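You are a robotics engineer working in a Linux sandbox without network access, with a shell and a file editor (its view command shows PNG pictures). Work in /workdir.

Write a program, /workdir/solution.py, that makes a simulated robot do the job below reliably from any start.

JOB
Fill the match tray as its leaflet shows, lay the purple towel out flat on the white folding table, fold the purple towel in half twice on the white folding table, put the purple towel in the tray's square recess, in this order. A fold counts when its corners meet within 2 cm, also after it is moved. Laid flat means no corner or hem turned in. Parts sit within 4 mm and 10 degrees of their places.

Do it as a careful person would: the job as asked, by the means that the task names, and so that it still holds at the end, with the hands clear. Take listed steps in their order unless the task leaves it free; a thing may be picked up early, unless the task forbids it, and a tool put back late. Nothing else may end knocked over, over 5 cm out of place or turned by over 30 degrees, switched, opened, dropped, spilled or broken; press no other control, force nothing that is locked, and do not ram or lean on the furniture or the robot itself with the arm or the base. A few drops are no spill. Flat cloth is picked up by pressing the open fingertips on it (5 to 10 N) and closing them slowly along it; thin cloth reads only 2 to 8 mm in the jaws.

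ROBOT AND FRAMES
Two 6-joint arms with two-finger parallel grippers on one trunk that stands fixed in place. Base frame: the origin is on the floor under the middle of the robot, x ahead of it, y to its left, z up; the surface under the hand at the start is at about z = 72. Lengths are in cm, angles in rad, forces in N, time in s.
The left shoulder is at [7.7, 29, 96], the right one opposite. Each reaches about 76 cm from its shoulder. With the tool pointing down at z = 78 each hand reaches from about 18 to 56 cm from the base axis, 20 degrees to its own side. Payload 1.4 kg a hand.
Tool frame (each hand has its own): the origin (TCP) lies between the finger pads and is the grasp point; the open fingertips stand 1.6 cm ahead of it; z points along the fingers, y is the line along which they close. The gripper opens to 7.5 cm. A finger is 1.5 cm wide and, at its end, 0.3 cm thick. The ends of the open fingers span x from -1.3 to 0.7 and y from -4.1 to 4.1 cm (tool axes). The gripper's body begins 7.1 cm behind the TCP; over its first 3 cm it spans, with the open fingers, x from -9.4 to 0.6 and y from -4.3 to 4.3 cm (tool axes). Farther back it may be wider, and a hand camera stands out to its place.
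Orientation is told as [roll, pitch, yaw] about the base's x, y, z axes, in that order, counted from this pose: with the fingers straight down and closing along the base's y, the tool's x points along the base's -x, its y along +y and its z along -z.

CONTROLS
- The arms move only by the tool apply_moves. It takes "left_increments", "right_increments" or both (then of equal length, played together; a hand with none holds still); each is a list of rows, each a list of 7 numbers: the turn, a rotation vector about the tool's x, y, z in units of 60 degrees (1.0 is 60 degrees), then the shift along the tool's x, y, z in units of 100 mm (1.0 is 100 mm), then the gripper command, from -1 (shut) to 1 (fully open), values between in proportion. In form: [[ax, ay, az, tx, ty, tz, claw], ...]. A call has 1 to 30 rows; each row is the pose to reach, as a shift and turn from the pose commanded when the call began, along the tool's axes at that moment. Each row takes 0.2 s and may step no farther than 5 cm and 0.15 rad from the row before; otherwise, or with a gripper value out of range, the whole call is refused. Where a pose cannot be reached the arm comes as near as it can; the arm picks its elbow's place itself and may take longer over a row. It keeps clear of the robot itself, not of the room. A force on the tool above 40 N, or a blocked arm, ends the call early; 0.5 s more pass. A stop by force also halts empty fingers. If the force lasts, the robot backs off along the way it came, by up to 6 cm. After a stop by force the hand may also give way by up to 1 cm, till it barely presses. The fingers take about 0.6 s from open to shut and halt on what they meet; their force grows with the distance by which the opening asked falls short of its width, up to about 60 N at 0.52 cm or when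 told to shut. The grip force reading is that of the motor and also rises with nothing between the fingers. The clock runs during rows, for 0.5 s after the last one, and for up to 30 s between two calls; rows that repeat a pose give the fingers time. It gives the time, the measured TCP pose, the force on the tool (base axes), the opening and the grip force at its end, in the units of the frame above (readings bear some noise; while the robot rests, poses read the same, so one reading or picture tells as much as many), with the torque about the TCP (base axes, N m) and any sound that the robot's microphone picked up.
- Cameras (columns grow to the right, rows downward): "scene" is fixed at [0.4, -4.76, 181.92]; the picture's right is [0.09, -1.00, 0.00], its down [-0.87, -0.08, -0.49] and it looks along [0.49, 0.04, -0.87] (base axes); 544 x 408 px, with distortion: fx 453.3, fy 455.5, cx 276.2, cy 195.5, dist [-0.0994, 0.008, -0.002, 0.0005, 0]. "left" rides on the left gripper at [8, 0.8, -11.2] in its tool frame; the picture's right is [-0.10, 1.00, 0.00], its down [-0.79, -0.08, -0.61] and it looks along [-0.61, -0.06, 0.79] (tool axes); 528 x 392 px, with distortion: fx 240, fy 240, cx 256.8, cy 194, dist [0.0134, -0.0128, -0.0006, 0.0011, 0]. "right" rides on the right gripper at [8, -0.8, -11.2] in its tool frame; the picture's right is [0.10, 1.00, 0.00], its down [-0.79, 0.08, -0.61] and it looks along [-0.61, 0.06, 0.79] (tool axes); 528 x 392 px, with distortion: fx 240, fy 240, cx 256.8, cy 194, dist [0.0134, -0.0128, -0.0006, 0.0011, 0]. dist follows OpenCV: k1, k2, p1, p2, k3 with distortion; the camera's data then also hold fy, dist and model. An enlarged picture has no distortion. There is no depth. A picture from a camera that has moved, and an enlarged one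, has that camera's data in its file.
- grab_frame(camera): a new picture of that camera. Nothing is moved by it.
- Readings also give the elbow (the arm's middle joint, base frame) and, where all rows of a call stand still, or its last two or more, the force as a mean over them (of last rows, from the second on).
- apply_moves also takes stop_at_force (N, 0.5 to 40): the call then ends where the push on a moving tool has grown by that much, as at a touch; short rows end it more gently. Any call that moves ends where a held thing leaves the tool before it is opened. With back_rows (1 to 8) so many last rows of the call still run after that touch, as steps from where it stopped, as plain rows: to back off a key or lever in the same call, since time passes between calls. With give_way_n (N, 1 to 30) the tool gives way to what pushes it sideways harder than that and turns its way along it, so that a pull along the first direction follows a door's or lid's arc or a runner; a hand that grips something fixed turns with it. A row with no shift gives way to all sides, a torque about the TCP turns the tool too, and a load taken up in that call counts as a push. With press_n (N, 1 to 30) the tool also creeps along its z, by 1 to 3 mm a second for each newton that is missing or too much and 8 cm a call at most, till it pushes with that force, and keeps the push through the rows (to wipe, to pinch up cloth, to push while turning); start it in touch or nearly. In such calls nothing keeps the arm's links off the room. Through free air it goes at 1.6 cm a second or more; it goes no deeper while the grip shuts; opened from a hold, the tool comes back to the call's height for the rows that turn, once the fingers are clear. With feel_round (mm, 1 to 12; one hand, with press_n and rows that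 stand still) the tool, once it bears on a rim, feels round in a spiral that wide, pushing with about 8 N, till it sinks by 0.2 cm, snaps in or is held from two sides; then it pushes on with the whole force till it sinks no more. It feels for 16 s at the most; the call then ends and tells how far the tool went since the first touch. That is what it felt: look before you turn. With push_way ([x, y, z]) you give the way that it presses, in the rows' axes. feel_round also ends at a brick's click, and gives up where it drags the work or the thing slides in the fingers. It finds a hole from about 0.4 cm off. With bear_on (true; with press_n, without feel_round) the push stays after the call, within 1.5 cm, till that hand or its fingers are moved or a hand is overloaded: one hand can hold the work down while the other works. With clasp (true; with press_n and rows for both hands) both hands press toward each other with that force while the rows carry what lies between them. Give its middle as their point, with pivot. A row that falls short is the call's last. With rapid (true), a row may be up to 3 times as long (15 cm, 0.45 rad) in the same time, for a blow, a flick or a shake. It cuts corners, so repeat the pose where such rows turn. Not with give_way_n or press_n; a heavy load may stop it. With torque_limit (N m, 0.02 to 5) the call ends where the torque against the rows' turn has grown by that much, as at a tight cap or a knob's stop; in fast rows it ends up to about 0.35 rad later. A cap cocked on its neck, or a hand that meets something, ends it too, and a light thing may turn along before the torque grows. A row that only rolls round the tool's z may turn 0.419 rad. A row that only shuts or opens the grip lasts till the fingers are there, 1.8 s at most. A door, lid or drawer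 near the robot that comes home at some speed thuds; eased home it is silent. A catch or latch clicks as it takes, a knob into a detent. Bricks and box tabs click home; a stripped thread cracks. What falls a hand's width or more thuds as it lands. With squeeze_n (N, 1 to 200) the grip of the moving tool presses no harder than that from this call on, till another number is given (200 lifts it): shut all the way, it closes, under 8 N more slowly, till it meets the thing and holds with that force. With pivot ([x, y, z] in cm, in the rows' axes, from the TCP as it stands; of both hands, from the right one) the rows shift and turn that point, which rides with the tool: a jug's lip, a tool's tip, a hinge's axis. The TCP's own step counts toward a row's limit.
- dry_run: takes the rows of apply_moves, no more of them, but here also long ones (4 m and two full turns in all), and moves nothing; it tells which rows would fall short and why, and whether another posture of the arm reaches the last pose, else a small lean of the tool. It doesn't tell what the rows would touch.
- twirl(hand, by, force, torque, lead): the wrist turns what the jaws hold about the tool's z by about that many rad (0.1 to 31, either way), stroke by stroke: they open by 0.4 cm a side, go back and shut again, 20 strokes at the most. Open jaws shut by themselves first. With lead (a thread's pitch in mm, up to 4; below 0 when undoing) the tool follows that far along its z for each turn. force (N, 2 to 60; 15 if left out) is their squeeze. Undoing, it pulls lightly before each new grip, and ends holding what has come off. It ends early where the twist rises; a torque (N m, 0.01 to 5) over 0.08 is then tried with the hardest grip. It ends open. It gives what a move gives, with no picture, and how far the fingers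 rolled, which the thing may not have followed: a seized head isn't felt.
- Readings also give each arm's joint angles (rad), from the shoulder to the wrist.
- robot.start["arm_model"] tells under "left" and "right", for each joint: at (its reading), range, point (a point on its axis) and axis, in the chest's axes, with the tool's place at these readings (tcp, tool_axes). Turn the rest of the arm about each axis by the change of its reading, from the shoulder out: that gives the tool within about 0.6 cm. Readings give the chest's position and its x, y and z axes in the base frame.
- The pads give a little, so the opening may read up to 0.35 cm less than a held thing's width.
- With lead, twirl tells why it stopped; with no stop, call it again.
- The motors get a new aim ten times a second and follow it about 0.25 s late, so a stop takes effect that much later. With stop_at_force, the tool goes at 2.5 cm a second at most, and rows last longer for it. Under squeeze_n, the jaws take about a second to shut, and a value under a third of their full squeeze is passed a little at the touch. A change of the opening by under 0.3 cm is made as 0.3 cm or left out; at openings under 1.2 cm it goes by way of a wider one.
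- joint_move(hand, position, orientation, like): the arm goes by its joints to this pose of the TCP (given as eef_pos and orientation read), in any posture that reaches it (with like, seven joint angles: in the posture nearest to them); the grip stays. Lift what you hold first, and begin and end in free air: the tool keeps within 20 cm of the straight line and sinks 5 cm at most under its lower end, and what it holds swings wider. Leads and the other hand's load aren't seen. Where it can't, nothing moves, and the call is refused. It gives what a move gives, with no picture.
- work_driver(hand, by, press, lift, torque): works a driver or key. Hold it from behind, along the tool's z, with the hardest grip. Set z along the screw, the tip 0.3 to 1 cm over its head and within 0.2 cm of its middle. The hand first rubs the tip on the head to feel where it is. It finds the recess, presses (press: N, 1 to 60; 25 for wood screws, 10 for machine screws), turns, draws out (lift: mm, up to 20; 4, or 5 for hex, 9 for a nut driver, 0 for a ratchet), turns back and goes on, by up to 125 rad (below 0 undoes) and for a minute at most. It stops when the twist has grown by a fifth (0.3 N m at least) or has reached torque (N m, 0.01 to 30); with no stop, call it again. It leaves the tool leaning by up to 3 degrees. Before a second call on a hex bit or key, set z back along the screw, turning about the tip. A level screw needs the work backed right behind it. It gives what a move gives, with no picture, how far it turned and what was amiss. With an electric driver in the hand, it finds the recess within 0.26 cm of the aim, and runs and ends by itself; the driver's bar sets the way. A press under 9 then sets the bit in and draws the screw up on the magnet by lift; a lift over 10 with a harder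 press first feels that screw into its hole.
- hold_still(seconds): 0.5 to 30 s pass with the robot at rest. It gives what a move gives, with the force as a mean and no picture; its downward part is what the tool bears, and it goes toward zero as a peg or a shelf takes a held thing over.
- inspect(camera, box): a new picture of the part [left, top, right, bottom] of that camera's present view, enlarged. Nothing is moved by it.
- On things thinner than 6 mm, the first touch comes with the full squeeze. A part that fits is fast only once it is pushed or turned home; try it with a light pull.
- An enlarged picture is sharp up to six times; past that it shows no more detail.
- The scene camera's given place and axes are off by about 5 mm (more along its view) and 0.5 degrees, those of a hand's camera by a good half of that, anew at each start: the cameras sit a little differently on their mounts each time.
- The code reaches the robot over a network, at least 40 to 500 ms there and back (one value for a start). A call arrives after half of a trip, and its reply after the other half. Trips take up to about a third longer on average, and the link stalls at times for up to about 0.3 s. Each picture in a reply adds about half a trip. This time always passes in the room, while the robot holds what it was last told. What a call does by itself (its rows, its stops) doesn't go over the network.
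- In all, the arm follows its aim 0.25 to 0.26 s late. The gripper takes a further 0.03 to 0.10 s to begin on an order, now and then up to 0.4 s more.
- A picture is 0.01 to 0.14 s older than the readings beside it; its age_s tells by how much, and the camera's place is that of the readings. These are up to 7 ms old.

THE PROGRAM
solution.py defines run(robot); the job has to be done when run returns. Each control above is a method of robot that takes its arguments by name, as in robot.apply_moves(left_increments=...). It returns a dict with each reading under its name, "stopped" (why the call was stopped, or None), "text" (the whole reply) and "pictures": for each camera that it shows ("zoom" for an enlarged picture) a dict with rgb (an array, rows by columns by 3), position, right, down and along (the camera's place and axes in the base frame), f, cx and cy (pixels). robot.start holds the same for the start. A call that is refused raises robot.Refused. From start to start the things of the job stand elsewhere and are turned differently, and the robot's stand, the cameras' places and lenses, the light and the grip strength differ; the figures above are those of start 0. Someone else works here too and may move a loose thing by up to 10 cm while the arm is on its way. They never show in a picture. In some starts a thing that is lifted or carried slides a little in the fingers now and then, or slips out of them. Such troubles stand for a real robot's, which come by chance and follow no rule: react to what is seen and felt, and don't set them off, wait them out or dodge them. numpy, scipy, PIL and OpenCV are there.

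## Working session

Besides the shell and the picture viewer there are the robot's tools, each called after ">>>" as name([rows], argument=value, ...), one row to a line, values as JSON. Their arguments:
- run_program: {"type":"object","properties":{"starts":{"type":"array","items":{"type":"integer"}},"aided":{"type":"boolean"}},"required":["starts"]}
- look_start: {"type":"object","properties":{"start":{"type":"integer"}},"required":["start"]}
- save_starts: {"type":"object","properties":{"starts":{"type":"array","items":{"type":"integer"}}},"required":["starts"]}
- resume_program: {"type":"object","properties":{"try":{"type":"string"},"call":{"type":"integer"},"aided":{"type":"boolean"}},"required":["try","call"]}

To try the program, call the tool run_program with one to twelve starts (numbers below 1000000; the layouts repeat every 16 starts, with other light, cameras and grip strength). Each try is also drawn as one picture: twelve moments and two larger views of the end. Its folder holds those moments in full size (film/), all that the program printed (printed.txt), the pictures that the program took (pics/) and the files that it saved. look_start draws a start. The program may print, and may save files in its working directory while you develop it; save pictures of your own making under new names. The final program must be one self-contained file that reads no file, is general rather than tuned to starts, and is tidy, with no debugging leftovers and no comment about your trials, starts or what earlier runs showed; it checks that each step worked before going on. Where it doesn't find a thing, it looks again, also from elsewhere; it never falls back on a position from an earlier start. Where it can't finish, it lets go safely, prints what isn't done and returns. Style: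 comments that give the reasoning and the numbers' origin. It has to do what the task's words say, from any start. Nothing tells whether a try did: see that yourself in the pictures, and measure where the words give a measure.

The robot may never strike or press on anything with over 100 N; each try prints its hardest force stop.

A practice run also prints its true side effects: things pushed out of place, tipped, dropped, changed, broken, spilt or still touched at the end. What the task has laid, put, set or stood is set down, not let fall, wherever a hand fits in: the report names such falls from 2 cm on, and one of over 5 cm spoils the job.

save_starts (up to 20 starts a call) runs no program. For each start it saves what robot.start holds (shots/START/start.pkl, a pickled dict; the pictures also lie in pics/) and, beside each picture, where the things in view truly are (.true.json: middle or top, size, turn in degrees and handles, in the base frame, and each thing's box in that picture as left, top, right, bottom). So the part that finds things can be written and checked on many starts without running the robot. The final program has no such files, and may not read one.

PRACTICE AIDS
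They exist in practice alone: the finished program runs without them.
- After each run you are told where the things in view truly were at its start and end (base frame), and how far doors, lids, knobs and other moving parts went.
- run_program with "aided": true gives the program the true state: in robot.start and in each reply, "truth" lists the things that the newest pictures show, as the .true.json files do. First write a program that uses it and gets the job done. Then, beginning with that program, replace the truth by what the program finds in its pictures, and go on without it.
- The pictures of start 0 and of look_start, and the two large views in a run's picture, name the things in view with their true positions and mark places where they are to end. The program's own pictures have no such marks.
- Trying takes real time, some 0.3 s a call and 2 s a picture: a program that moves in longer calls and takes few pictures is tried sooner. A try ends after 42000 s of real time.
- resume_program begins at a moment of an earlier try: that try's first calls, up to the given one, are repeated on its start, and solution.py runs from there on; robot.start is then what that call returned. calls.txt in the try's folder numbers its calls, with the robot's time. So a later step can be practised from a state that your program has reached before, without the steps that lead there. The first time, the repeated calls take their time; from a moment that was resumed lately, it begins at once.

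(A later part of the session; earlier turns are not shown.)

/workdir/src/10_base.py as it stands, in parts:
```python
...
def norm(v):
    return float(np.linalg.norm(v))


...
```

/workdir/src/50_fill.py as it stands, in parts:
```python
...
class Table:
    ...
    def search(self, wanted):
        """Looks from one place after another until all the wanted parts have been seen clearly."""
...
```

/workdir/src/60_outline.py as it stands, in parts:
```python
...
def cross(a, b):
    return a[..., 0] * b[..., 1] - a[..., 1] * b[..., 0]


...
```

```bash
cd /workdir && python3 tmp/f3.py | tail -70
```

```text
043_start129 yaw  -2 R [-0.5  0.7] L [ 0.3 -0.3] corr [ 0.0  0.1] [ 0.5  0.2] | D-A [ 0.6  0.7] C-D [-0.3  1.0] B-A [ 0.2 -0.2] Amoved [ 0.1  0.0]
043_start131 yaw -13 R [-0.3  0.4] L [ 0.8  0.4] corr [-0.4  0.1] [-0.0 -0.2] | D-A [ 0.0  0.6] C-D [ 0.1  0.9] B-A [ 0.6  0.4] Amoved [ 0.0  0.0]
043_start132 yaw  -6 R [-0.5  0.9] L [ 0.6  0.5] corr [-0.1  0.1] [ 0.1 -0.2] | D-A [ 0.6  0.6] C-D [-0.4  0.9] B-A [ 0.7  0.5] Amoved [ 0.1  0.1]
043_start133 yaw  -1 R [ 1.3  1.0] L [ 0.7  0.2] corr [ 0.3  0.1] [ 0.0 -0.2] | D-A [ 0.2  0.1] C-D [ 1.4  1.1] B-A [ 0.7  0.2] Amoved [ 0.0 -0.1]
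043_start135 yaw  -3 R [-0.5  0.9] L [ 0.3  0.2] corr [-0.1  0.1] [-0.2 -0.4] | D-A [ 0.5  0.3] C-D [-0.3  0.8] B-A [ 0.3  0.3] Amoved [-0.1 -0.2]
043_start136 yaw   1 R [-0.4  1.1] L [ 1.1  0.6] corr [ 0.2 -0.1] [ 0.2 -0.0] | D-A [ 0.3  0.6] C-D [-0.2  0.7] B-A [ 1.1  0.6] Amoved [ 0.1 -0.1]
043_start137 yaw -15 R [-0.3  1.0] L [ 0.5 -0.2] corr [-0.2 -0.6] [ 0.0 -0.2] | D-A [ 1.3  1.5] C-D [ 0.1  0.4] B-A [ 0.4 -0.1] Amoved [ 0.1 -0.1]
043_start138 yaw -13 R [-0.1  1.0] L [ 0.7 -0.1] corr [ 0.0 -0.3] [ 0.0 -0.8] | D-A [ 1.6  0.1] C-D [-0.8  1.3] B-A [ 0.6 -0.1] Amoved [-0.0 -0.3]
043_start139 yaw  -5 R [-0.7  0.8] L [ 0.6 -0.3] corr [-0.0  0.0] [ 0.0 -0.4] | D-A [ 0.5  0.0] C-D [-0.7  0.3] B-A [ 0.7 -0.1] Amoved [-0.1 -0.2]
043_start139 yaw  -5 R [ 0.2  0.5] L [ 0.9 -0.3] corr [-0.0 -0.0] [ 0.0 -0.3] | D-A [ 0.1  0.3] C-D [ 0.5  1.1] B-A [ 1.0 -0.0] Amoved [ 0.0 -0.1]
043_start140 yaw   0 R [-0.3  0.4] L [ 0.0 -0.1] corr [-0.1 -0.1] [ 0.5 -0.1] | D-A [ 0.4 -0.4] C-D [ 0.0  1.3] B-A [ 0.1 -0.0] Amoved [ 0.0  0.2]
044_start12 yaw  -9 R [-0.7  1.3] L [ 0.3 -0.5] corr [ 0.1  0.2] [ 0.0 -0.3] | D-A [ 0.2 -0.9] C-D [-0.5  0.9] B-A [ 0.3 -0.1] Amoved [ 0.2  0.0]
044_start28 yaw  -8 R [-0.6  1.1] L [ 0.9  0.4] corr [-0.2  0.2] [ 0.0 -0.1] | D-A [ 0.2 -0.1] C-D [-0.4  0.7] B-A [ 0.9  0.4] Amoved [ 0.2  0.3]
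044_start37 yaw  -9 R [-0.2  0.8] L [ 0.6  0.3] corr [-0.4  0.1] [-0.6 -0.7] | D-A [ 0.3 -0.8] C-D [ 0.3  1.5] B-A [ 0.7  0.3] Amoved [-0.1 -0.0]
044_start60 yaw  -7 R [-0.1  0.7] L [ 0.1 -0.1] corr [ 0.2  0.1] [ 0.2  0.2] | D-A [-0.0 -0.7] C-D [-0.1  1.2] B-A [ 0.1  0.1] Amoved [-0.1  0.4]
```

```bash
cd /workdir && cat > tmp/st.py <<'E'
# layer offsets before, during and after the stow
import sys,re,glob,numpy as np
np.set_printoptions(precision=1,suppress=True,linewidth=200,floatmode='fixed',sign=' ')
rows=[]
for d in sorted(glob.glob('/workdir/runs/0%s_start*/dev.txt'%(sys.argv[1] if len(sys.argv)>1 else '[34][0-9]'))):
    L=open(d).read().split('\n');order=None;pre=None;tyaw=0;ps=None
    for l in L:
        m=re.search(r'adjust tray \[[^\]]*\] (\S+)',l)
        if m: tyaw=np.radians(float(m[1]))
        m=re.search(r'plan_stow (.*)',l)
        if m: ps=m[1]
        if 'TRUE open' in l:
            o=np.array(eval(re.search(r'(\[\[.*\]\])',l)[1]));op=float(l.split('open')[1].split()[0])
            if op>0.93:
                e=[o[1]-o[0],o[2]-o[1]];a=max([k*x for x in e for k in(1,-1)],key=lambda x:x[0]);a=a/np.linalg.norm(a);lf=np.cross([0,0,1],a);A=np.array([a,lf])
                idx={(i,j):int((o@(i*a+j*lf)).argmax()) for i in(1,-1) for j in(1,-1)};order=[idx[-1,-1],idx[1,-1],idx[1,1],idx[-1,1]]
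            pre=o
        if '     CORNERS' in l and order and ps:
            o=np.array(eval(re.search(r'(\[\[.*\]\])',l)[1]));T=np.array([[np.cos(tyaw),np.sin(tyaw),0],[-np.sin(tyaw),np.cos(tyaw),0]])
            p=pre[order]@A.T;q=o[order]@T.T;p-=p[3];q-=q[3]
            sp=lambda p:max(np.linalg.norm(a-b) for a in p for b in p)
            if sp(p)<3:
                print(d.split('/')[-2],'pre D',p[0],'C',p[1],'B',p[2],'%.1f'%sp(p),'| change D',q[0]-p[0],'C',q[1]-p[1],'B',q[2]-p[2],'%.1f'%sp(q),'z',o[order][:,2]-72,ps[:22]);rows.append((q-p)[:3].ravel())
            ps=None
r=np.array(rows);print(np.median(r,0),r.std(0))
E
python3 tmp/st.py; grep -h "corner_spread" runs/04[2-4]_start*/dev.txt | awk '{print $(NF-3),$(NF-2),$NF}' | grep -v None | sort | awk '{printf "%s:%.1f/%.1f  ",$1,$2,$3}'
```

```text
043_start129 pre D [ 0.6  0.7] C [ 0.2  1.7] B [ 0.2 -0.2] 1.9 | change D [-0.6  0.1] C [ 0.3  0.5] B [ 0.3  1.0] 2.3 z [ 2.6  1.6  1.2  0.7] (-3, 0) (1, 0) end [-1
043_start131 pre D [ 0.0  0.6] C [ 0.1  1.6] B [ 0.6  0.4] 1.6 | change D [-0.4  0.1] C [-0.0  0.4] B [ 0.2  1.0] 2.0 z [ 3.1  1.9  1.4  0.8] (-11, -4) (4, -4) end 
043_start132 pre D [ 0.3  0.2] C [ 0.2  1.4] B [ 0.7  0.5] 1.5 | change D [-0.6  0.2] C [-0.3  0.2] B [-0.3  0.4] 1.6 z [ 2.4  1.4  1.1  0.7] (-7, 0) (0, 0) end [-1
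043_start135 pre D [ 0.5  0.3] C [ 0.1  1.1] B [ 0.3  0.3] 1.1 | change D [-0.8 -0.0] C [-0.1  0.5] B [-0.1  0.7] 1.6 z [ 2.7  1.6  1.1  0.7] (-4, -4) (4, -4) end [
043_start136 pre D [ 0.3  0.6] C [ 0.1  1.3] B [ 1.1  0.6] 1.3 | change D [-0.7 -0.2] C [-0.2  0.3] B [-0.3  0.6] 1.6 z [ 2.7  1.2  1.0  0.7] (6, -4) (8, -4) end [-
043_start139 pre D [ 0.5  0.0] C [-0.2  0.4] B [ 0.7 -0.1] 1.1 | change D [-1.0 -0.6] C [ 0.0  0.8] B [ 0.1  0.8] 1.8 z [ 2.3  1.1  1.2  0.9] (-2, -4) (8, -4) end [
043_start140 pre D [ 0.4 -0.4] C [ 0.4  0.9] B [ 0.1 -0.0] 1.3 | change D [-0.2  0.2] C [ 0.1  0.6] B [ 0.1  0.6] 1.7 z [ 2.6  1.5  1.2  0.7] (0, 0) (4, 0) end [-12
[-0.6  0.1 -0.0  0.5  0.1  0.7] [ 0.2  0.3  0.2  0.2  0.2  0.2]
2:0.4/0.1  2:0.4/0.4  2:0.7/0.5  2:0.7/0.5  2:0.8/0.5  2:0.8/0.4  2:0.9/0.5  2:0.9/0.7  2:1.0/1.0  2:1.0/0.9  2:1.1/0.7  2:1.1/1.0  2:1.2/0.8  2:1.2/0.8  2:1.2/1.0  2:1.2/0.9  2:1.3/1.1  2:1.3/1.1  2:1.3/1.0  2:1.6/1.2  2:1.6/1.2  2:1.7/1.3  2:1.8/1.6  2:1.9/1.5  2:2.0/1.8  4:1.0/1.1  4:1.0/1.3  4:1.1/1.1  4:1.1/1.6  4:1.1/1.5  4:1.2/1.9  4:1.3/1.5  4:1.3/1.6  4:1.4/1.6  4:1.5/1.6  4:1.5/1.3  4:1.5/2.3  4:1.8/1.7  4:1.9/2.0  4:2.0/1.8  4:2.2/1.6  4:2.4/2.0  4:2.4/1.6  4:2.8/2.3  
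```

```bash
cd /workdir && cat > tmp/st2.py <<'E'
import sys,re,glob,numpy as np
np.set_printoptions(precision=1,suppress=True,linewidth=200,floatmode='fixed',sign=' ')
for d in sorted(glob.glob('/workdir/runs/0%s_start*/dev.txt'%(sys.argv[1]))):
    L=open(d).read().split('\n');order=None;seq=None
    for l in L:
        m=re.search(r'adjust tray \[[^\]]*\] (\S+)',l)
        if m: tyaw=np.radians(float(m[1]));T=np.array([[np.cos(tyaw),np.sin(tyaw),0],[-np.sin(tyaw),np.cos(tyaw),0],[0,0,1]])
        if 'TRUE open' in l:
            o=np.array(eval(re.search(r'(\[\[.*\]\])',l)[1]));op=float(l.split('open')[1].split()[0])
            if op>0.93:
                e=[o[1]-o[0],o[2]-o[1]];a=max([k*x for x in e for k in(1,-1)],key=lambda x:x[0]);a=a/np.linalg.norm(a);lf=np.cross([0,0,1],a);A=np.array([a,lf,[0,0,1]])
                idx={(i,j):int((o@(i*a+j*lf)).argmax()) for i in(1,-1) for j in(1,-1)};order=[idx[-1,-1],idx[1,-1],idx[1,1],idx[-1,1]]
            pre=o
        if 'plan_stow' in l and order: seq=[('pre',pre,A)]
        if seq and '   own' in l: seq.append(('mid',np.array(eval(re.search(r'(\[\[.*\]\])',l)[1])),A if len(seq)<2 else T))
        if seq and '     CORNERS' in l:
            seq.append(('end',np.array(eval(re.search(r'(\[\[.*\]\])',l)[1])),T));print(d.split('/')[-2])
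            for t,o,M in seq:
                p=o[order]@M.T;a=p[3].copy();p[:,:2]-=a[:2];p[:,2]-=72
                print('  ',t,'A',a[:2],'z %.1f'%p[3,2],'B',p[2],'C',p[1],'D',p[0])
            seq=None
E
python3 tmp/st2.py 043; grep -n "scoop" runs/043_start1{29,35}/dev.txt; ls runs | sed 's/_.*//' | uniq -c | tail -22
```

```text
runs/043_start129/dev.txt:195:[ 483.3 1872 p83] scoop gap 0.9 tip [30.59 13.73 73.28] F [-0.37 -1.35  3.76]
runs/043_start135/dev.txt:239:[ 616.4 2433 p99] scoop gap 0.89 tip [31.1  13.64 73.14] F [-0.75 -2.09  4.04]
      1 022
      1 023
     12 024
      1 025
     12 026
      1 028
      1 029
      1 030
      1 031
      1 032
      1 033
      1 034
      1 035
      1 036
      1 037
      1 038
      1 039
      1 041
      1 042
     12 043
     12 044
     12 045
```

```bash
cd /workdir && sed -n 190,215p runs/043_start129/dev.txt | cut -c1-260; sed -n 236,256p runs/043_start135/dev.txt | cut -c1-260; ls -d runs/03[0-9]* runs/04[12]*; ls tmp/x*.py
```

```text
[ 466.2 1819 p81]    corner_spread 4 1.173 true 1.903
[ 466.2 1819 p81] corners_meet True
[ 470.2 1827 p82] fit q 0.975 dc [ 0.02 -0.33  0.15] dR [-0.07 -0.11 -0.21]
[ 470.2 1827 p82] plan_stow (-3, 0) (1, 0) end [-12.74  -5.9   73.3 ]
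[ 475.2 1837 p83] found_by right [26.67 10.6  72.  ] [0.13 0.54 0.  ] to true [ 1.   11.05  0.9 ]
[ 483.3 1872 p83] scoop gap 0.9 tip [30.59 13.73 73.28] F [-0.37 -1.35  3.76]
[ 485.6 1899 p83] follow 8 [('r', array([30.38,  8.21, 80.18]), 'off', array([0.03, 0.17, 0.06]), 0.87)]
[ 485.6 1903 p84]    own [[27.1, 14.9, 73.9], [27.1, 15.9, 72.8], [27.0, 14.2, 72.8], [26.8, 14.4, 72.3]] maxH 1.70 max3 1.70
[ 492.5 1975 p84] follow 30 [('r', array([ 30.19, -35.97,  80.49]), 'off', array([-0.01,  0.21, -0.01]), 0.84)]
[ 492.5 1981 p86]    own [[26.5, -28.9, 74.1], [27.0, -27.9, 72.8], [27.0, -29.3, 72.9], [26.5, -30.3, 72.7]] maxH 2.45 max3 2.45
[ 496.5 2020 p86] follow 14 [('r', array([ 30.48, -37.77,  75.03]), 'off', array([0.26, 0.41, 0.43]), 0.84)]
[ 496.5 2028 p88]    own [[26.5, -29.7, 74.7], [26.9, -28.3, 73.7], [27.0, -29.6, 73.3], [26.5, -30.4, 72.7]] maxH 2.14 max3 2.36
[ 504.3 2073 p89] fit q 0.992 dc [-0.11 -0.07  0.04] dR [ 0.06 -0.04  0.03]
[ 507.7 2080 p90]    corner_spread 4 1.503 true 2.256
[ 507.7 2080 p90] corners_meet True
[ 507.7 2080 p90] stowed True END [[-12.9, 5.5, 74.6], [-12.3, 6.9, 73.6], [-12.4, 5.5, 73.2], [-12.9, 4.7, 72.7]] maxH 2.26 max3 2.43 top 75.8 
     CORNERS open 0.27 top 75.8 [[26.5, -29.6, 74.6], [27.0, -28.2, 73.6], [27.0, -29.6, 73.2], [26.5, -30.4, 72.7]] maxH 2.26 max3 2.43
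[ 511.6 2089 p91] fit q 1.0 dc [ 0.   -0.03  0.11] dR [-0.04  0.01  0.03]
[ 511.6 2089 p91]    pfit white ball q 0.771 d [0.02 0.02 0.09]
[ 511.6 2089 p91] check_seated True true off [ 0.    0.   -0.05] 7
[ 511.6 2089 p91] fit q 1.0 dc [ 0.   -0.03  0.11] dR [-0.04  0.01  0.03]
[ 511.6 2089 p91]    pfit red ball q 1.0 d [ 0.1   0.02 -0.21]
[ 511.6 2089 p91] check_seated True true off [ 0.    0.   -0.05] 6
[ 511.6 2089 p91] fit q 1.0 dc [ 0.   -0.03  0.11] dR [-0.04  0.01  0.03]
[ 511.6 2089 p91]    pfit yellow ball q 0.917 d [ 0.06  0.04 -0.04]
[ 511.6 2089 p91] check_seated True true off [ 0.    0.   -0.05] 1
[ 603.4 2375 p98] fit q 0.967 dc [ 0.15 -0.22  0.06] dR [-0.1  -0.11 -0.39]
[ 603.4 2375 p98] plan_stow (-4, -4) (4, -4) end [-10.81  -6.27  73.3 ]
[ 608.4 2389 p99] found_by right [27.46 10.66 72.  ] [-0.08  0.54  0.  ] to true [ 1.11 11.5   0.3 ]
[ 616.4 2433 p99] scoop gap 0.89 tip [31.1  13.64 73.14] F [-0.75 -2.09  4.04]
[ 618.7 2467 p99] follow 8 [('r', array([30.33,  8.16, 80.25]), 'off', array([-0.08,  0.19,  0.11]), 0.85)]
[ 618.7 2470 p100]    own [[27.0, 14.7, 74.0], [27.0, 15.5, 72.9], [27.1, 14.6, 72.6], [26.8, 14.1, 72.3]] maxH 1.41 max3 1.81
[ 625.6 2571 p100] follow 30 [('r', array([ 26.86, -36.01,  80.64]), 'off', array([0.15, 0.09, 0.14]), 0.81)]
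[ 625.6 2578 p102]    own [[22.4, -29.9, 74.3], [22.7, -29.0, 73.0], [22.9, -29.9, 72.8], [22.7, -31.0, 72.7]] maxH 2.00 max3 2.02
[ 629.5 2633 p102] follow 14 [('r', array([ 27.05, -38.06,  74.81]), 'off', array([0.19, 0.04, 0.21]), 0.81)]
[ 629.5 2641 p104]    own [[22.4, -30.7, 74.8], [22.7, -29.3, 73.6], [22.9, -30.0, 73.1], [22.7, -31.0, 72.7]] maxH 1.70 max3 2.14
[ 637.7 2689 p105] fit q 0.985 dc [-0.09  0.15  0.03] dR [-0.06  0.05  0.23]
[ 643.7 2704 p106]    corner_spread 4 1.472 true 1.6
[ 643.7 2704 p106] corners_meet True
[ 643.7 2704 p106] stowed True END [[-12.0, 4.3, 74.7], [-11.7, 5.6, 73.6], [-11.5, 5.0, 73.1], [-11.7, 4.0, 72.7]] maxH 1.60 max3 2.04 top 75.8 
     CORNERS open 0.27 top 75.8 [[22.4, -30.6, 74.7], [22.7, -29.3, 73.6], [22.9, -29.9, 73.1], [22.7, -30.9, 72.7]] maxH 1.60 max3 2.04
[ 649.7 2719 p107] fit q 0.977 dc [-0.    0.05  0.01] dR [-0.08 -0.01 -0.01]
[ 649.7 2719 p107]    pfit white ball q 0.771 d [ 0.02  0.03 -0.01]
[ 649.7 2719 p107] check_seated True true off [ 0.    0.   -0.05] 33
[ 649.7 2719 p107] fit q 0.977 dc [-0.    0.05  0.01] dR [-0.08 -0.01 -0.01]
[ 649.7 2719 p107]    pfit red ball q 1.0 d [ 0.09 -0.01 -0.25]
[ 649.7 2719 p107] check_seated True true off [ 0.    0.   -0.05] 34
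runs/030_start126
runs/031_start126
runs/032_start126
runs/033_start126
runs/034_start126
runs/035_start126
runs/036_start126
runs/037_start126
runs/038_start126
runs/039_start126
runs/041_start101
runs/042_start101
tmp/x0.py
tmp/x1.py
tmp/x10.py
tmp/x2.py
tmp/x3.py
tmp/x4.py
tmp/x5.py
tmp/x6.py
tmp/x7.py
tmp/x8.py
tmp/x9.py
tmp/xp.py
```

```bash
cd /workdir && ls runs/033_start126; for r in 028 029 030 031 032 033 034 035 036 037 038 039 041 042; do d=$(ls -d runs/${r}_*); echo "== $d $(head -c 200 $d/printed.txt | tr '\n' ' ')"; grep -h "PACKET\|VARIANT\|variant" $d/dev.txt | cut -c1-170 | tail -7; done; cat tmp/x0.py
```

```text
calls.txt
dev.txt
film
film.png
pics
printed.txt
solution.py
v
== runs/028_start126 ok 
== runs/029_start126 ok 
== runs/030_start126 ok 
== runs/031_start126 ok 
== runs/032_start126 ok 
== runs/033_start126 ok 
== runs/034_start126 ok 
== runs/035_start126 ok 
== runs/036_start126 ok 
== runs/037_start126 ok 
== runs/038_start126 ok 
== runs/039_start126 ok 
== runs/041_start101 
== runs/042_start101 

# ---- resume harness
def revive(robot,run,start,n):
    class F: pass
    f=F();f.start=_pk.load(open('/workdir/shots/%d/start.pkl'%start,'rb'));f.Refused=robot.Refused
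    rig=Rig(f);D.first=None;D.hard=300;D.real=900;rig.robot=_Spy(robot)
    d=_pk.load(open('/workdir/runs/%03d_start%d/v/%03d.pkl'%(run,start,n),'rb'));assert d['cam']=='scene'
    rig.scene.c,rig.scene.R=d['c'],d['R']
    for s,a in rig.arms.items():
        for k in('offset','shift','eye','eye_axes','opening'): setattr(a,k,d['arms'][s][k])
    rig.take(rig.robot.hold_still(seconds=0.5))
    for a in rig.arms.values(): a.command=forward(a.side,a.read);rig.renew(a)
    t=d['truth']['wooden match tray'];tray=Tray(*t['centre'][:2],(t['yaw']+90)*DEG);table=Table(rig,tray)
    for p in table.parts: p.centre,p.axes,p.seated=p.seat(tray),tray.axes,True
    w=Towel.__new__(Towel);w.table,w.rig=table,rig;w.hands=dict(zip(rig.arms.values(),(1,-1)));w.tried=[];w.folds=None
    w.chart=Chart((10,-70),(75,80),.5);w.bare=np.full(w.chart.xy.shape[:2],9,"f4");w.middle=at(d['truth']['purple towel']['centre'],TABLE);w.site=Figure.upright(w.middle,TOWEL/2,0.)
    return w
def peek(rig,label,arm=None,point=None):
    D.tag=label
    if arm: rig.look(arm,[tip_of(arm) if point is None else point],7)
    else: rig.look()
    D.tag='';log('PEEK',label,own().tolist())
    return own()
def run(robot):
    try: experiment(robot)
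    except Exception as e: log(_tb.format_exc());print('error',repr(e))
```

```bash
cd /workdir && tail -45 runs/039_start126/solution.py; for r in 028 029 030 031 032 033 034 035 036 037 038 039; do d=$(ls -d runs/${r}_*); echo "== $d"; grep -n "TABLE + [0-9.]*)$\|high = " $d/solution.py | tail -1 | cut -c1-120; grep -h "PEEK\|own\|CORNERS" $d/dev.txt | cut -c14-170 | tail -6; done
```

```text
    fig,_=w.see();ORDER=np.argsort(-own()[:,2]);pk('start')
    yaw=heading(fig.ahead);R0,R1=attitude(yaw-60*DEG),attitude(TURN*DEG-60*DEG)
    approach(rig,{arm:(*tip_pose(arm,fig.middle+6*UP,R0),6.)})
    mv=lambda q,R,s=.5:rig.move(in_step({arm:(*tip_pose(arm,q,R),6.)},s),touching=True)
    mv(fig.middle+3.5*UP,R0,1.5);mv(fig.middle+1.1*UP,R0)
    goal=tray.point(-5,27+ROOM+6.5,TABLE)
    mv(goal+1.1*UP,R1,1.0);mv(goal+6*UP,R1,1.5);w.middle=goal
    fig,_=w.see();pk('turned')
    arm=rig.arms['right']
    g=Grasp(fig.corners[-1,-1],[-fig.left,-fig.ahead],4,ASIDE_)
    turn=rot([0,0,tray.yaw-heading(fig.ahead)])
    end=Grasp(tray.point(RECESS_U+1,0,TRAY_FLOOR)+turn@(g.point-fig.middle),[turn@s for s in g.sides],4,ASIDE_)
    R=attitude(heading(fig.ahead),0);last=attitude(tray.yaw,0)
    approach(rig,{arm:(*g.pose(R,4.0,HOVER),4.0)})
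    g=g.found_by(rig,arm)
    rig.move({arm:arm.path(*(g.scooping(R,-1.2,4.0,lift) for lift in (3.5,0.6)),step=1.6)})
    p,rolled,_=g.scooping(R,-1.2,4.0)
    rig.move({arm:[(*arm.pushing(p,rolled,-force*UP),4.0) for force in (0,1.5,3)]},touching=True)
    touch=np.clip(arm.pose[0][2]-p[2],-0.4,0.4);pk('touch',arm,True)
    def go(rows): rig.move({arm:[(*arm.pushing(p,axes,-1.5*UP),op) for p,axes,op in rows]},True,squeeze_n=200)
    shut=lambda deep,ops:[(*g.scooping(R,deep-max(op,1.1)*math.cos(SCOOP),max(op,1.1),touch)[:2],op) for op in ops]
    go([g.scooping(R,i,4.0,touch) for i in np.linspace(-1.2,DEEP-4*math.cos(SCOOP),6)]+shut(DEEP,(*np.linspace(4.0,1.6,8)[1:],0,0,0)));pk('shut',arm,True)
    if MORE:
        low=DEEP-1.1*math.cos(SCOOP)
        go([g.scooping(R,low,op,touch) for op in (1.6,2.2,2.8,3.2,3.2)]);pk('reopen',arm,True)
        go([g.scooping(R,i,3.2,touch) for i in np.linspace(low,low+MORE,6)]);pk('further',arm,True)
        go([(*g.scooping(R,low+MORE,max(op,1.1),touch)[:2],op) for op in (2.8,2.4,2,1.6,0,0,0)]);pk('shut2',arm,True)
    origin,R0=tip_of(arm),arm.pose[1]
    bite=1.0+MORE
    R1=rot(ROLL*DEG*np.cross(end.inward,UP))@last
    goal=end.rim+bite*end.inward+ENDZ*UP
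    length=norm(goal-origin)
    knots=np.array([origin,origin-length/4*g.inward,goal+length/2*end.inward,goal])
    def curve(t):
        place=np.array([(1-t)**3,3*t*(1-t)**2,3*t*t*(1-t),t**3])@knots
        gone=norm((place-origin)[:2]);rise=min(1.,gone/3,norm((place-goal)[:2])/5)
        return {arm:(at(place,place[2]+rise*(TABLE+HIGH-place[2])),blend(R0,R1,ramp(t,.1,.75)))}
    for a,b,n in (0,.15,8),(.15,.5,14),(.5,.85,14),(.85,1.,8):
        follow(rig,curve,n,a,b);pk('t=%.2f'%b,arm,2)
    p,R,_=arm.pose;way=math.copysign(1,R[:,1]@end.inward)*R[:,1]
    rig.move({arm:[(p+(op-arm.gap)/2*way,R,op) for op in (1.5,2.0,2.5,3.0,3.0)]},touching=True);pk('open',arm)
    p=p+(3-.9)/2*way
    rig.move({arm:arm.path((p-(bite+1.2)*end.inward+OUTUP*UP,R,3.0),step=.6)},touching=True);pk('out',arm)
    rig.move({arm:arm.path((p-(bite+1.7)*end.inward+7*UP,R,3.0),step=1.5)});pk('up',arm,2)
    print('ok')
== runs/028_start126
992:            low, high = low - self.height / 2, high - self.height / 2
== runs/029_start126
992:            low, high = low - self.height / 2, high - self.height / 2
p9] RES down       [-1.  -1.6  2.2] [0.3 0.5 1.4] [0.8 0.2 0.9] A [ 26.9 -23.6  72.7] maxH 2.55 max3 2.86 tip [ 33.1  -34.2   73.88] F [-0.2 -0.4  1.7] gap 0
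== runs/030_start126
992:            low, high = low - self.height / 2, high - self.height / 2
p9] RES down       [-0.7 -1.3  2.2] [0.1 0.4 1.4] [0.7 0.5 0.9] A [ 26.  -24.   72.7] maxH 2.28 max3 2.62 tip [ 29.27 -34.16  74.01] F [-0.3  0.6  2.1] gap 0
== runs/031_start126
992:            low, high = low - self.height / 2, high - self.height / 2
p10] RES down       [-0.2 -0.2  2.4] [0.5 1.  2.2] [1.2 0.3 1.1] A [31.7 41.4 72.3] maxH 1.49 max3 2.47 tip [34.63 40.28 73.88] F [ 0.8 -0.4  0.6] gap 0.73
== runs/032_start126
992:            low, high = low - self.height / 2, high - self.height / 2
p10] RES down       [-0.5  0.   2.6] [-0.1  1.4  2.1] [0.7 0.7 1.1] A [30.8 34.5 72.3] maxH 1.46 max3 2.65 tip [33.45 33.71 73.73] F [-1.3 -1.2  1. ] gap 0.7
== runs/033_start126
992:            low, high = low - self.height / 2, high - self.height / 2
== runs/034_start126
992:            low, high = low - self.height / 2, high - self.height / 2
p9] RES down       [-0.5 -1.3  2.2] [0.3 0.5 1.4] [0.9 0.6 0.9] A [ 26.1 -25.2  72.7] maxH 2.36 max3 2.69 tip [ 30.42 -35.13  73.83] F [-0.7  0.2  2.3] gap 0
== runs/035_start126
992:            low, high = low - self.height / 2, high - self.height / 2
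p9] RES down       [-0.9 -1.7  2.2] [0.3 0.4 1.4] [0.8 0.3 0.9] A [ 26.5 -23.6  72.7] maxH 2.62 max3 2.93 tip [ 29.86 -34.22  73.87] F [-0.7  0.5  1.3] gap 1
== runs/036_start126
992:            low, high = low - self.height / 2, high - self.height / 2
p8] RES down 0.30  [-0.7 -0.6  2.1] [0.2 1.  1.3] [0.9 0.7 0.9] A [ 26.2 -24.9  72.7] maxH 2.06 max3 2.39 tip [ 30.17 -32.33  78.92] F [0.5 0.3 0.7] gap 0.73
p9] RES down 0.55  [-0.7 -0.6  2.2] [0.3 1.1 1.3] [0.9 0.8 0.9] A [ 26.2 -25.   72.7] maxH 2.13 max3 2.49 tip [ 30.22 -32.87  77.48] F [-0.4 -0.4  0.2] gap 0
p10] RES down 0.80  [-0.7 -0.7  2.2] [0.3 1.1 1.3] [0.9 0.8 0.9] A [ 26.2 -25.   72.7] maxH 2.19 max3 2.55 tip [ 30.12 -33.23  75.93] F [-1.1  0.7 -0.1] gap 
p11] RES down 1.00  [-0.7 -0.7  2.2] [0.3 1.  1.3] [0.9 0.8 0.9] A [ 26.2 -25.   72.7] maxH 2.19 max3 2.55 tip [ 30.06 -33.31  74.9 ] F [-0.4 -0.8  3.4] gap 
== runs/037_start126
992:            low, high = low - self.height / 2, high - self.height / 2
p8] RES down 0.50  [-0.9 -1.7  2.1] [-0.3  0.1  1.2] [0.9 0.9 0.9] A [ 25.6 -23.5  72.7] maxH 3.16 max3 3.38 tip [ 28.78 -31.56  77.36] F [-0.5 -0.6  0.5] ga
p9] RES down 1.00  [-0.9 -1.5  2.1] [-0.2  0.2  1.2] [0.9 0.9 0.9] A [ 25.6 -23.5  72.7] maxH 3.00 max3 3.23 tip [ 28.91 -32.61  74.68] F [-1.3  1.2  3.1] ga
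== runs/038_start126
992:            low, high = low - self.height / 2, high - self.height / 2
p8] RES down 0.50  [-0.8 -1.4  2.2] [0.3 0.7 1.4] [0.8 0.5 0.9] A [ 26.7 -25.2  72.7] maxH 2.48 max3 2.80 tip [ 31.88 -32.02  77.92] F [-0.9 -0.3  0.1] gap 0
p9] RES down 1.00  [-0.8 -1.4  2.2] [0.3 0.7 1.4] [0.8 0.5 0.9] A [ 26.7 -25.2  72.7] maxH 2.48 max3 2.80 tip [ 32.02 -33.72  74.94] F [-0.2 -0.2  1.5] gap 0
== runs/039_start126
992:            low, high = low - self.height / 2, high - self.height / 2
```

```bash
cd /workdir && grep -n "across, aims = left" runs/043_start138/solution.py runs/044_start12/solution.py; for s in 138 137; do n=$(grep -n "\] fold True" runs/043_start$s/dev.txt | sed -n 2p | cut -d: -f1); echo "== $s"; sed -n "$((n-32)),$((n+4))p" runs/043_start$s/dev.txt | grep -v "pinch l\|release l" | cut -c14-250; done
```

```text
runs/043_start138/solution.py:2420:            across, aims = left, {arm: 1.35 * left + 0.3 * ahead}
runs/044_start12/solution.py:2435:            across, aims = left, {arm: 0.9 * left + 0.4 * ahead}
== 138
p118] follow 3 [('l', array([22.11, 25.76, 97.51]), 'off', array([ 0.1 , -0.53,  0.01]), 0.46), ('r', array([18.98,  6.25, 98.19]), 'off', array([-0.09,  0.84,  0.69]), 0.24)]
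p118] follow 26 [('l', array([52.76, 21.21, 72.89]), 'off', array([ 0.14, -0.11,  0.39]), 0.46), ('r', array([49.58,  2.06, 72.61]), 'off', array([-0.28,  0.32,  0.11]), 0.24)]
p118]        release r inner 3.02 z 0.31 outer -0.79 z 0.30 gap 4.05 F [-1.9  0.2  0.8]
p118]        release r inner 3.16 z 5.78 outer -0.64 z 5.75 gap 4.05 F [ 0.1  0.7 -1.5]
p118] spread None
p120]    outline area 651 seen 1.00 miss 9.00 wavy 9.00 (array([25.41, 25.71]), array([25.35, 25.58])) err [0.28 0.1  0.17 0.35]
p120] see folds None True [np.float64(0.6), np.float64(0.57), np.float64(0.51), np.float64(0.51)] 
en 1.0 top 72.9 [[25.0, 3.9, 72.3], [31.0, 29.0, 72.5], [55.8, 23.3, 72.3], [50.3, -1.3, 72.3]] maxH 36.40 max3 36.40
p120] transfer True 
p121] found_by left [55.9  23.26 72.  ] [0.1  0.11 0.  ] to true [-0.19 -0.07  0.3 ]
p122] found_by right [50.04 -1.4  72.  ] [-0.32  0.45  0.  ] to true [ 0.58 -0.35  0.3 ]
p122]        pinch r inner 3.21 z 1.19 outer -0.14 z 1.16 gap 3.35 F [-1.3 -0.3  0.1]
p122]        pinch r inner 2.77 z 0.94 outer -0.58 z 0.94 gap 3.35 F [-1.  -0.7  0.2]
p122]        pinch r inner 2.98 z 0.10 outer -0.34 z 0.08 gap 3.32 F [-1.3 -2.1  9.6]
p122]        pinch r inner 2.29 z 0.23 outer 1.83 z 0.24 gap 0.46 F [2.58 0.09 8.17]
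p122] pinch [('left', (-103, 25), 'gap', 0.46, 'tip', array([52.87, 19.07, 72.19]), 'bite', array([-3.96, -4.23,  0.  ])), ('right', (77, 25), 'gap', 0.46, 'tip', array([48.86,  4.49, 72.23]), 'bite', array([-1.79,  5.44,  0.  ]))]
p122] follow 4 [('l', array([50.96, 19.51, 75.17]), 'off', array([ 0.04, -0.04,  0.11]), 0.46), ('r', array([46.81,  5.07, 74.97]), 'off', array([-0.05,  0.14, -0.19]), 0.24)]
p122] follow 16 [('l', array([37.39, 22.83, 78.49]), 'off', array([ 0.06, -0.09,  0.36]), 0.46), ('r', array([32.87,  8.4 , 78.49]), 'off', array([0.07, 0.4 , 0.21]), 0.24)]
p123] found_by left [31.16 29.06 72.  ] [ 0.19 -0.32  0.  ] to true [-0.05 -0.14  0.5 ]
p124] found_by right [24.96  4.24 72.  ] [ 0.66 -0.15  0.  ] to true [ 0.28 -0.59  0.3 ]
p124] follow 7 [('l', array([34.  , 23.33, 73.84]), 'off', array([-0.01, -0.14,  0.3 ]), 0.46), ('r', array([29.76,  8.93, 73.73]), 'off', array([-0.08,  0.29,  0.18]), 0.24)]
p126]    own [[25.9, 3.5, 72.3], [31.3, 28.6, 72.5], [37.3, 26.4, 74.6], [27.9, 4.0, 75.4]] maxH 25.67 max3 25.68
p126]        release r inner 2.79 z 0.40 outer -1.18 z 0.40 gap 3.97 F [ 0.7  1.3 -0.7]
p126]        release r inner 2.59 z 6.19 outer -1.38 z 6.20 gap 3.97 F [ 0.9  0.1 -1.5]
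p126] fold True
p128]    outline area 331 seen 1.00 miss 9.00 wavy 9.00 (array([12.69, 12.75]), array([26.22, 25.98])) err [12.65 12.22  0.53  0.36]
p128] see folds 1 True [np.float64(0.27), np.float64(0.25), np.float64(0.21), np.float64(0.21)] 
en 0.52 top 73.6 [[25.9, 3.4, 72.3], [31.2, 28.7, 72.5], [31.9, 28.4, 73.5], [26.0, 4.4, 73.6]] maxH 25.85 max3 25.85
p129]    corner_spread 2 None true 0.762
== 137
p95] follow 16 [('l', array([37.93, 26.18, 78.12]), 'off', array([-0.14, -0.28, -0.01]), 0.42), ('r', array([32.83, 12.18, 78.4 ]), 'off', array([0.07, 0.38, 0.09]), 0.42)]
p96] found_by left [32.53 32.95 72.  ] [-0.16 -0.08  0.  ] to true [0.23 0.13 0.4 ]
p97] found_by right [24.92  8.38 72.  ] [0.12 0.02 0.  ] to true [ 0.06 -0.01  0.6 ]
p97] follow 7 [('l', array([34.43, 27.29, 73.54]), 'off', array([-0.09, -0.27, -0.02]), 0.42), ('r', array([29.38, 13.21, 73.71]), 'off', array([0.08, 0.42, 0.14]), 0.42)]
p99]    own [[25.0, 8.4, 72.6], [31.2, 9.3, 75.7], [36.1, 30.4, 76.4], [32.5, 33.0, 72.4]] maxH 25.72 max3 25.72
p99]        release r inner 2.77 z 0.31 outer -1.26 z 0.31 gap 4.03 F [ 0.1  0.9 -0.4]
p99]        release r inner 2.80 z 6.36 outer -1.23 z 6.36 gap 4.03 F [-0.5 -0.7 -1.4]
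p99] fold True
p101]    outline area 329 seen 1.00 miss 9.00 wavy 9.00 (array([12.75, 12.62]), array([27.12, 25.15])) err [12.7  12.82  0.26  0.27]
p101] see folds 1 True [np.float64(0.33), np.float64(0.28), np.float64(0.28), np.float64(0.23)] 
en 0.52 top 74.0 [[25.0, 8.4, 72.5], [25.0, 9.4, 73.2], [32.9, 32.8, 72.9], [32.5, 33.1, 72.4]] maxH 25.81 max3 25.81
p102]    corner_spread 2 None true 0.5
p103]    corner_spread 2 0.681 true 0.5
p104]    corner_spread 2 None true 1.0
p105]    corner_spread 2 1.102 true 1.0
p105] corners_meet True
p105] transfer True 
p106] found_by left [25.15  8.62 72.  ] [-0.33 -0.5   0.  ] to true [0.18 0.28 0.5 ]
p106] pinch [('left', (-14, 10), 'gap', 0.55, 'tip', array([31.7 ,  9.42, 72.34]), 'bite', array([6.94, 1.92, 0.  ]))]
p106] follow 4 [('l', array([32.56, 11.28, 75.41]), 'off', array([ 0.13, -0.11, -0.03]), 0.52)]
p106] follow 16 [('l', array([37.71, 25.55, 79.04]), 'off', array([ 0.24,  0.32, -0.14]), 0.51)]
p107] found_by left [32.93 32.54 72.  ] [-0.06 -0.24  0.  ] to true [0.03 0.3  0.9 ]
p107] follow 7 [('l', array([39.44, 28.91, 74.51]), 'off', array([0.74, 0.36, 0.03]), 0.51)]
p108]    own [[33.6, 29.2, 76.8], [35.0, 33.6, 75.5], [33.1, 32.8, 72.9], [32.6, 32.9, 72.3]] maxH 4.62 max3 5.91
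p108] fold True
p110]    outline area 156 seen 1.00 miss 9.00 wavy 9.00 (array([12.3 , 13.02]), array([14.02, 11.12])) err [16.69 12.31  0.88 10.28]
p110] see folds 2 True [np.float64(0.22), np.float64(0.19), np.float64(0.17), np.float64(0.17)] 
en 0.28 top 75.8 [[34.2, 34.1, 73.6], [34.4, 34.5, 72.7], [33.0, 32.8, 72.9], [32.6, 33.0, 72.3]] maxH 2.34 max3 2.38
p111]    corner_spread 4 None true 2.343
```

```bash
cd /workdir && for s in 138; do n=$(grep -n "\] fold True" runs/043_start$s/dev.txt | sed -n 2p | cut -d: -f1); grep -n "fold True" runs/043_start$s/dev.txt; done; grep -A22 "corner_spread 2 None true 0.762" runs/043_start138/dev.txt | cut -c14-220 | grep -v "pinch l"; echo; for d in runs/04[34]_start*; do grep -A3 "follow 7 \[('l'[^r]*array[^r]*array[^r]*)\]$" $d/dev.txt | grep "follow 7" | sed "s|^|$(basename $d) |" | cut -c1-14,30-200; done
```

```text
171:[ 522.6 1844 p75] fold True
392:[1035.9 4661 p126] fold True
415:[1094.7 4973 p135] fold True
p129]    corner_spread 2 None true 0.762
p130]    corner_spread 2 1.16 true 0.762
p131]    corner_spread 2 None true 1.005
p132]    corner_spread 2 0.959 true 1.005
p132] corners_meet True
p132] transfer True 
p133] found_by left [25.87  3.75 72.  ] [-0.06 -0.3   0.  ] to true [ 0.1  -0.06  0.3 ]
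p133] pinch [('left', (-12, 10), 'gap', 0.86, 'tip', array([32.36,  5.25, 72.26]), 'bite', array([6.58, 2.53, 0.  ]))]
p133] follow 4 [('l', array([33.07,  7.11, 75.43]), 'off', array([ 0.23, -0.19,  0.07]), 0.81)]
p133] follow 16 [('l', array([36.2 , 21.77, 79.28]), 'off', array([-0.04,  0.14,  0.11]), 0.81)]
p134] found_by left [31.54 29.11 72.  ] [-0.16 -0.77  0.  ] to true [-0.28 -0.03  0.5 ]
p134] follow 7 [('l', array([37.1 , 24.67, 74.64]), 'off', array([0.14, 0.12, 0.17]), 0.81)]
p135]    own [[32.7, 24.0, 77.1], [31.1, 28.3, 72.5], [31.7, 28.1, 73.3], [31.7, 25.9, 77.4]] maxH 4.59 max3 6.50
p135]        release l inner 3.52 z 0.93 outer -1.32 z 0.44 gap 4.86 F [ 0.  -0.3 -0.9]
p135]        release l inner 3.42 z 7.00 outer -1.42 z 6.54 gap 4.86 F [-0.8  1.  -0.3]
p135] fold True
p137]    outline area 155 seen 1.00 miss 9.00 wavy 9.00 (array([12.1 , 12.88]), array([12.72, 12.14])) err [15.83 11.4   0.16 10.91]
p137] see folds 2 True [np.float64(0.23), np.float64(0.2), np.float64(0.2), np.float64(0.18)] 
en 0.27 top 76.3 [[32.7, 28.1, 74.8], [31.1, 28.4, 72.3], [31.7, 28.2, 73.0], [32.2, 29.5, 73.5]] maxH 1.63 max3 2.98

043_start129 [] follow 7 [('l', array([33.56, 19.88, 74.43]), 'off', array([-0.22,  0.12, -0.05]), 0.81)]
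043_start131 [0] follow 7 [('l', array([36.89, 34.29, 74.57]), 'off', array([0.02, 0.14, 0.09]), 0.63)]
043_start132 [] follow 7 [('l', array([36.01, 25.02, 74.34]), 'off', array([-0.3 ,  0.1 , -0.13]), 0.59)]
043_start133 [] follow 7 [('l', array([34.22, 18.84, 74.37]), 'off', array([-0.12,  0.11, -0.08]), 0.61)]
043_start135 [] follow 7 [('l', array([34.27, 19.43, 74.39]), 'off', array([-0.09,  0.02, -0.06]), 0.7)]
043_start136 [] follow 7 [('l', array([33.68, 18.95, 74.47]), 'off', array([0.01, 0.17, 0.  ]), 0.61)]
043_start137 [7] follow 7 [('l', array([39.44, 28.91, 74.51]), 'off', array([0.74, 0.36, 0.03]), 0.51)]
043_start138 [4] follow 7 [('l', array([37.1 , 24.67, 74.64]), 'off', array([0.14, 0.12, 0.17]), 0.81)]
043_start139 [] follow 7 [('l', array([36.87, 33.67, 74.43]), 'off', array([-0.16,  0.04, -0.03]), 0.64)]
043_start139 [9] follow 7 [('l', array([36.71, 33.85, 74.4 ]), 'off', array([ 0.04,  0.07, -0.06]), 0.7)]
043_start140 [] follow 7 [('l', array([34.27, 15.45, 74.48]), 'off', array([ 0.02, -0.02,  0.03]), 0.82)]
044_start12 [  follow 7 [('l', array([36.54, 23.93, 74.37]), 'off', array([-0.27,  0.07, -0.07]), 0.62)]
044_start28 [  follow 7 [('l', array([36.04, 25.71, 74.37]), 'off', array([-0.25, -0.05, -0.09]), 0.61)]
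044_start37 [  follow 7 [('l', array([36.27, 26.79, 74.51]), 'off', array([-0.01, -0.03,  0.08]), 0.7)]
044_start60 [  follow 7 [('l', array([36.9 , 25.67, 74.46]), 'off', array([ 0.04,  0.06, -0.  ]), 0.68)]
```

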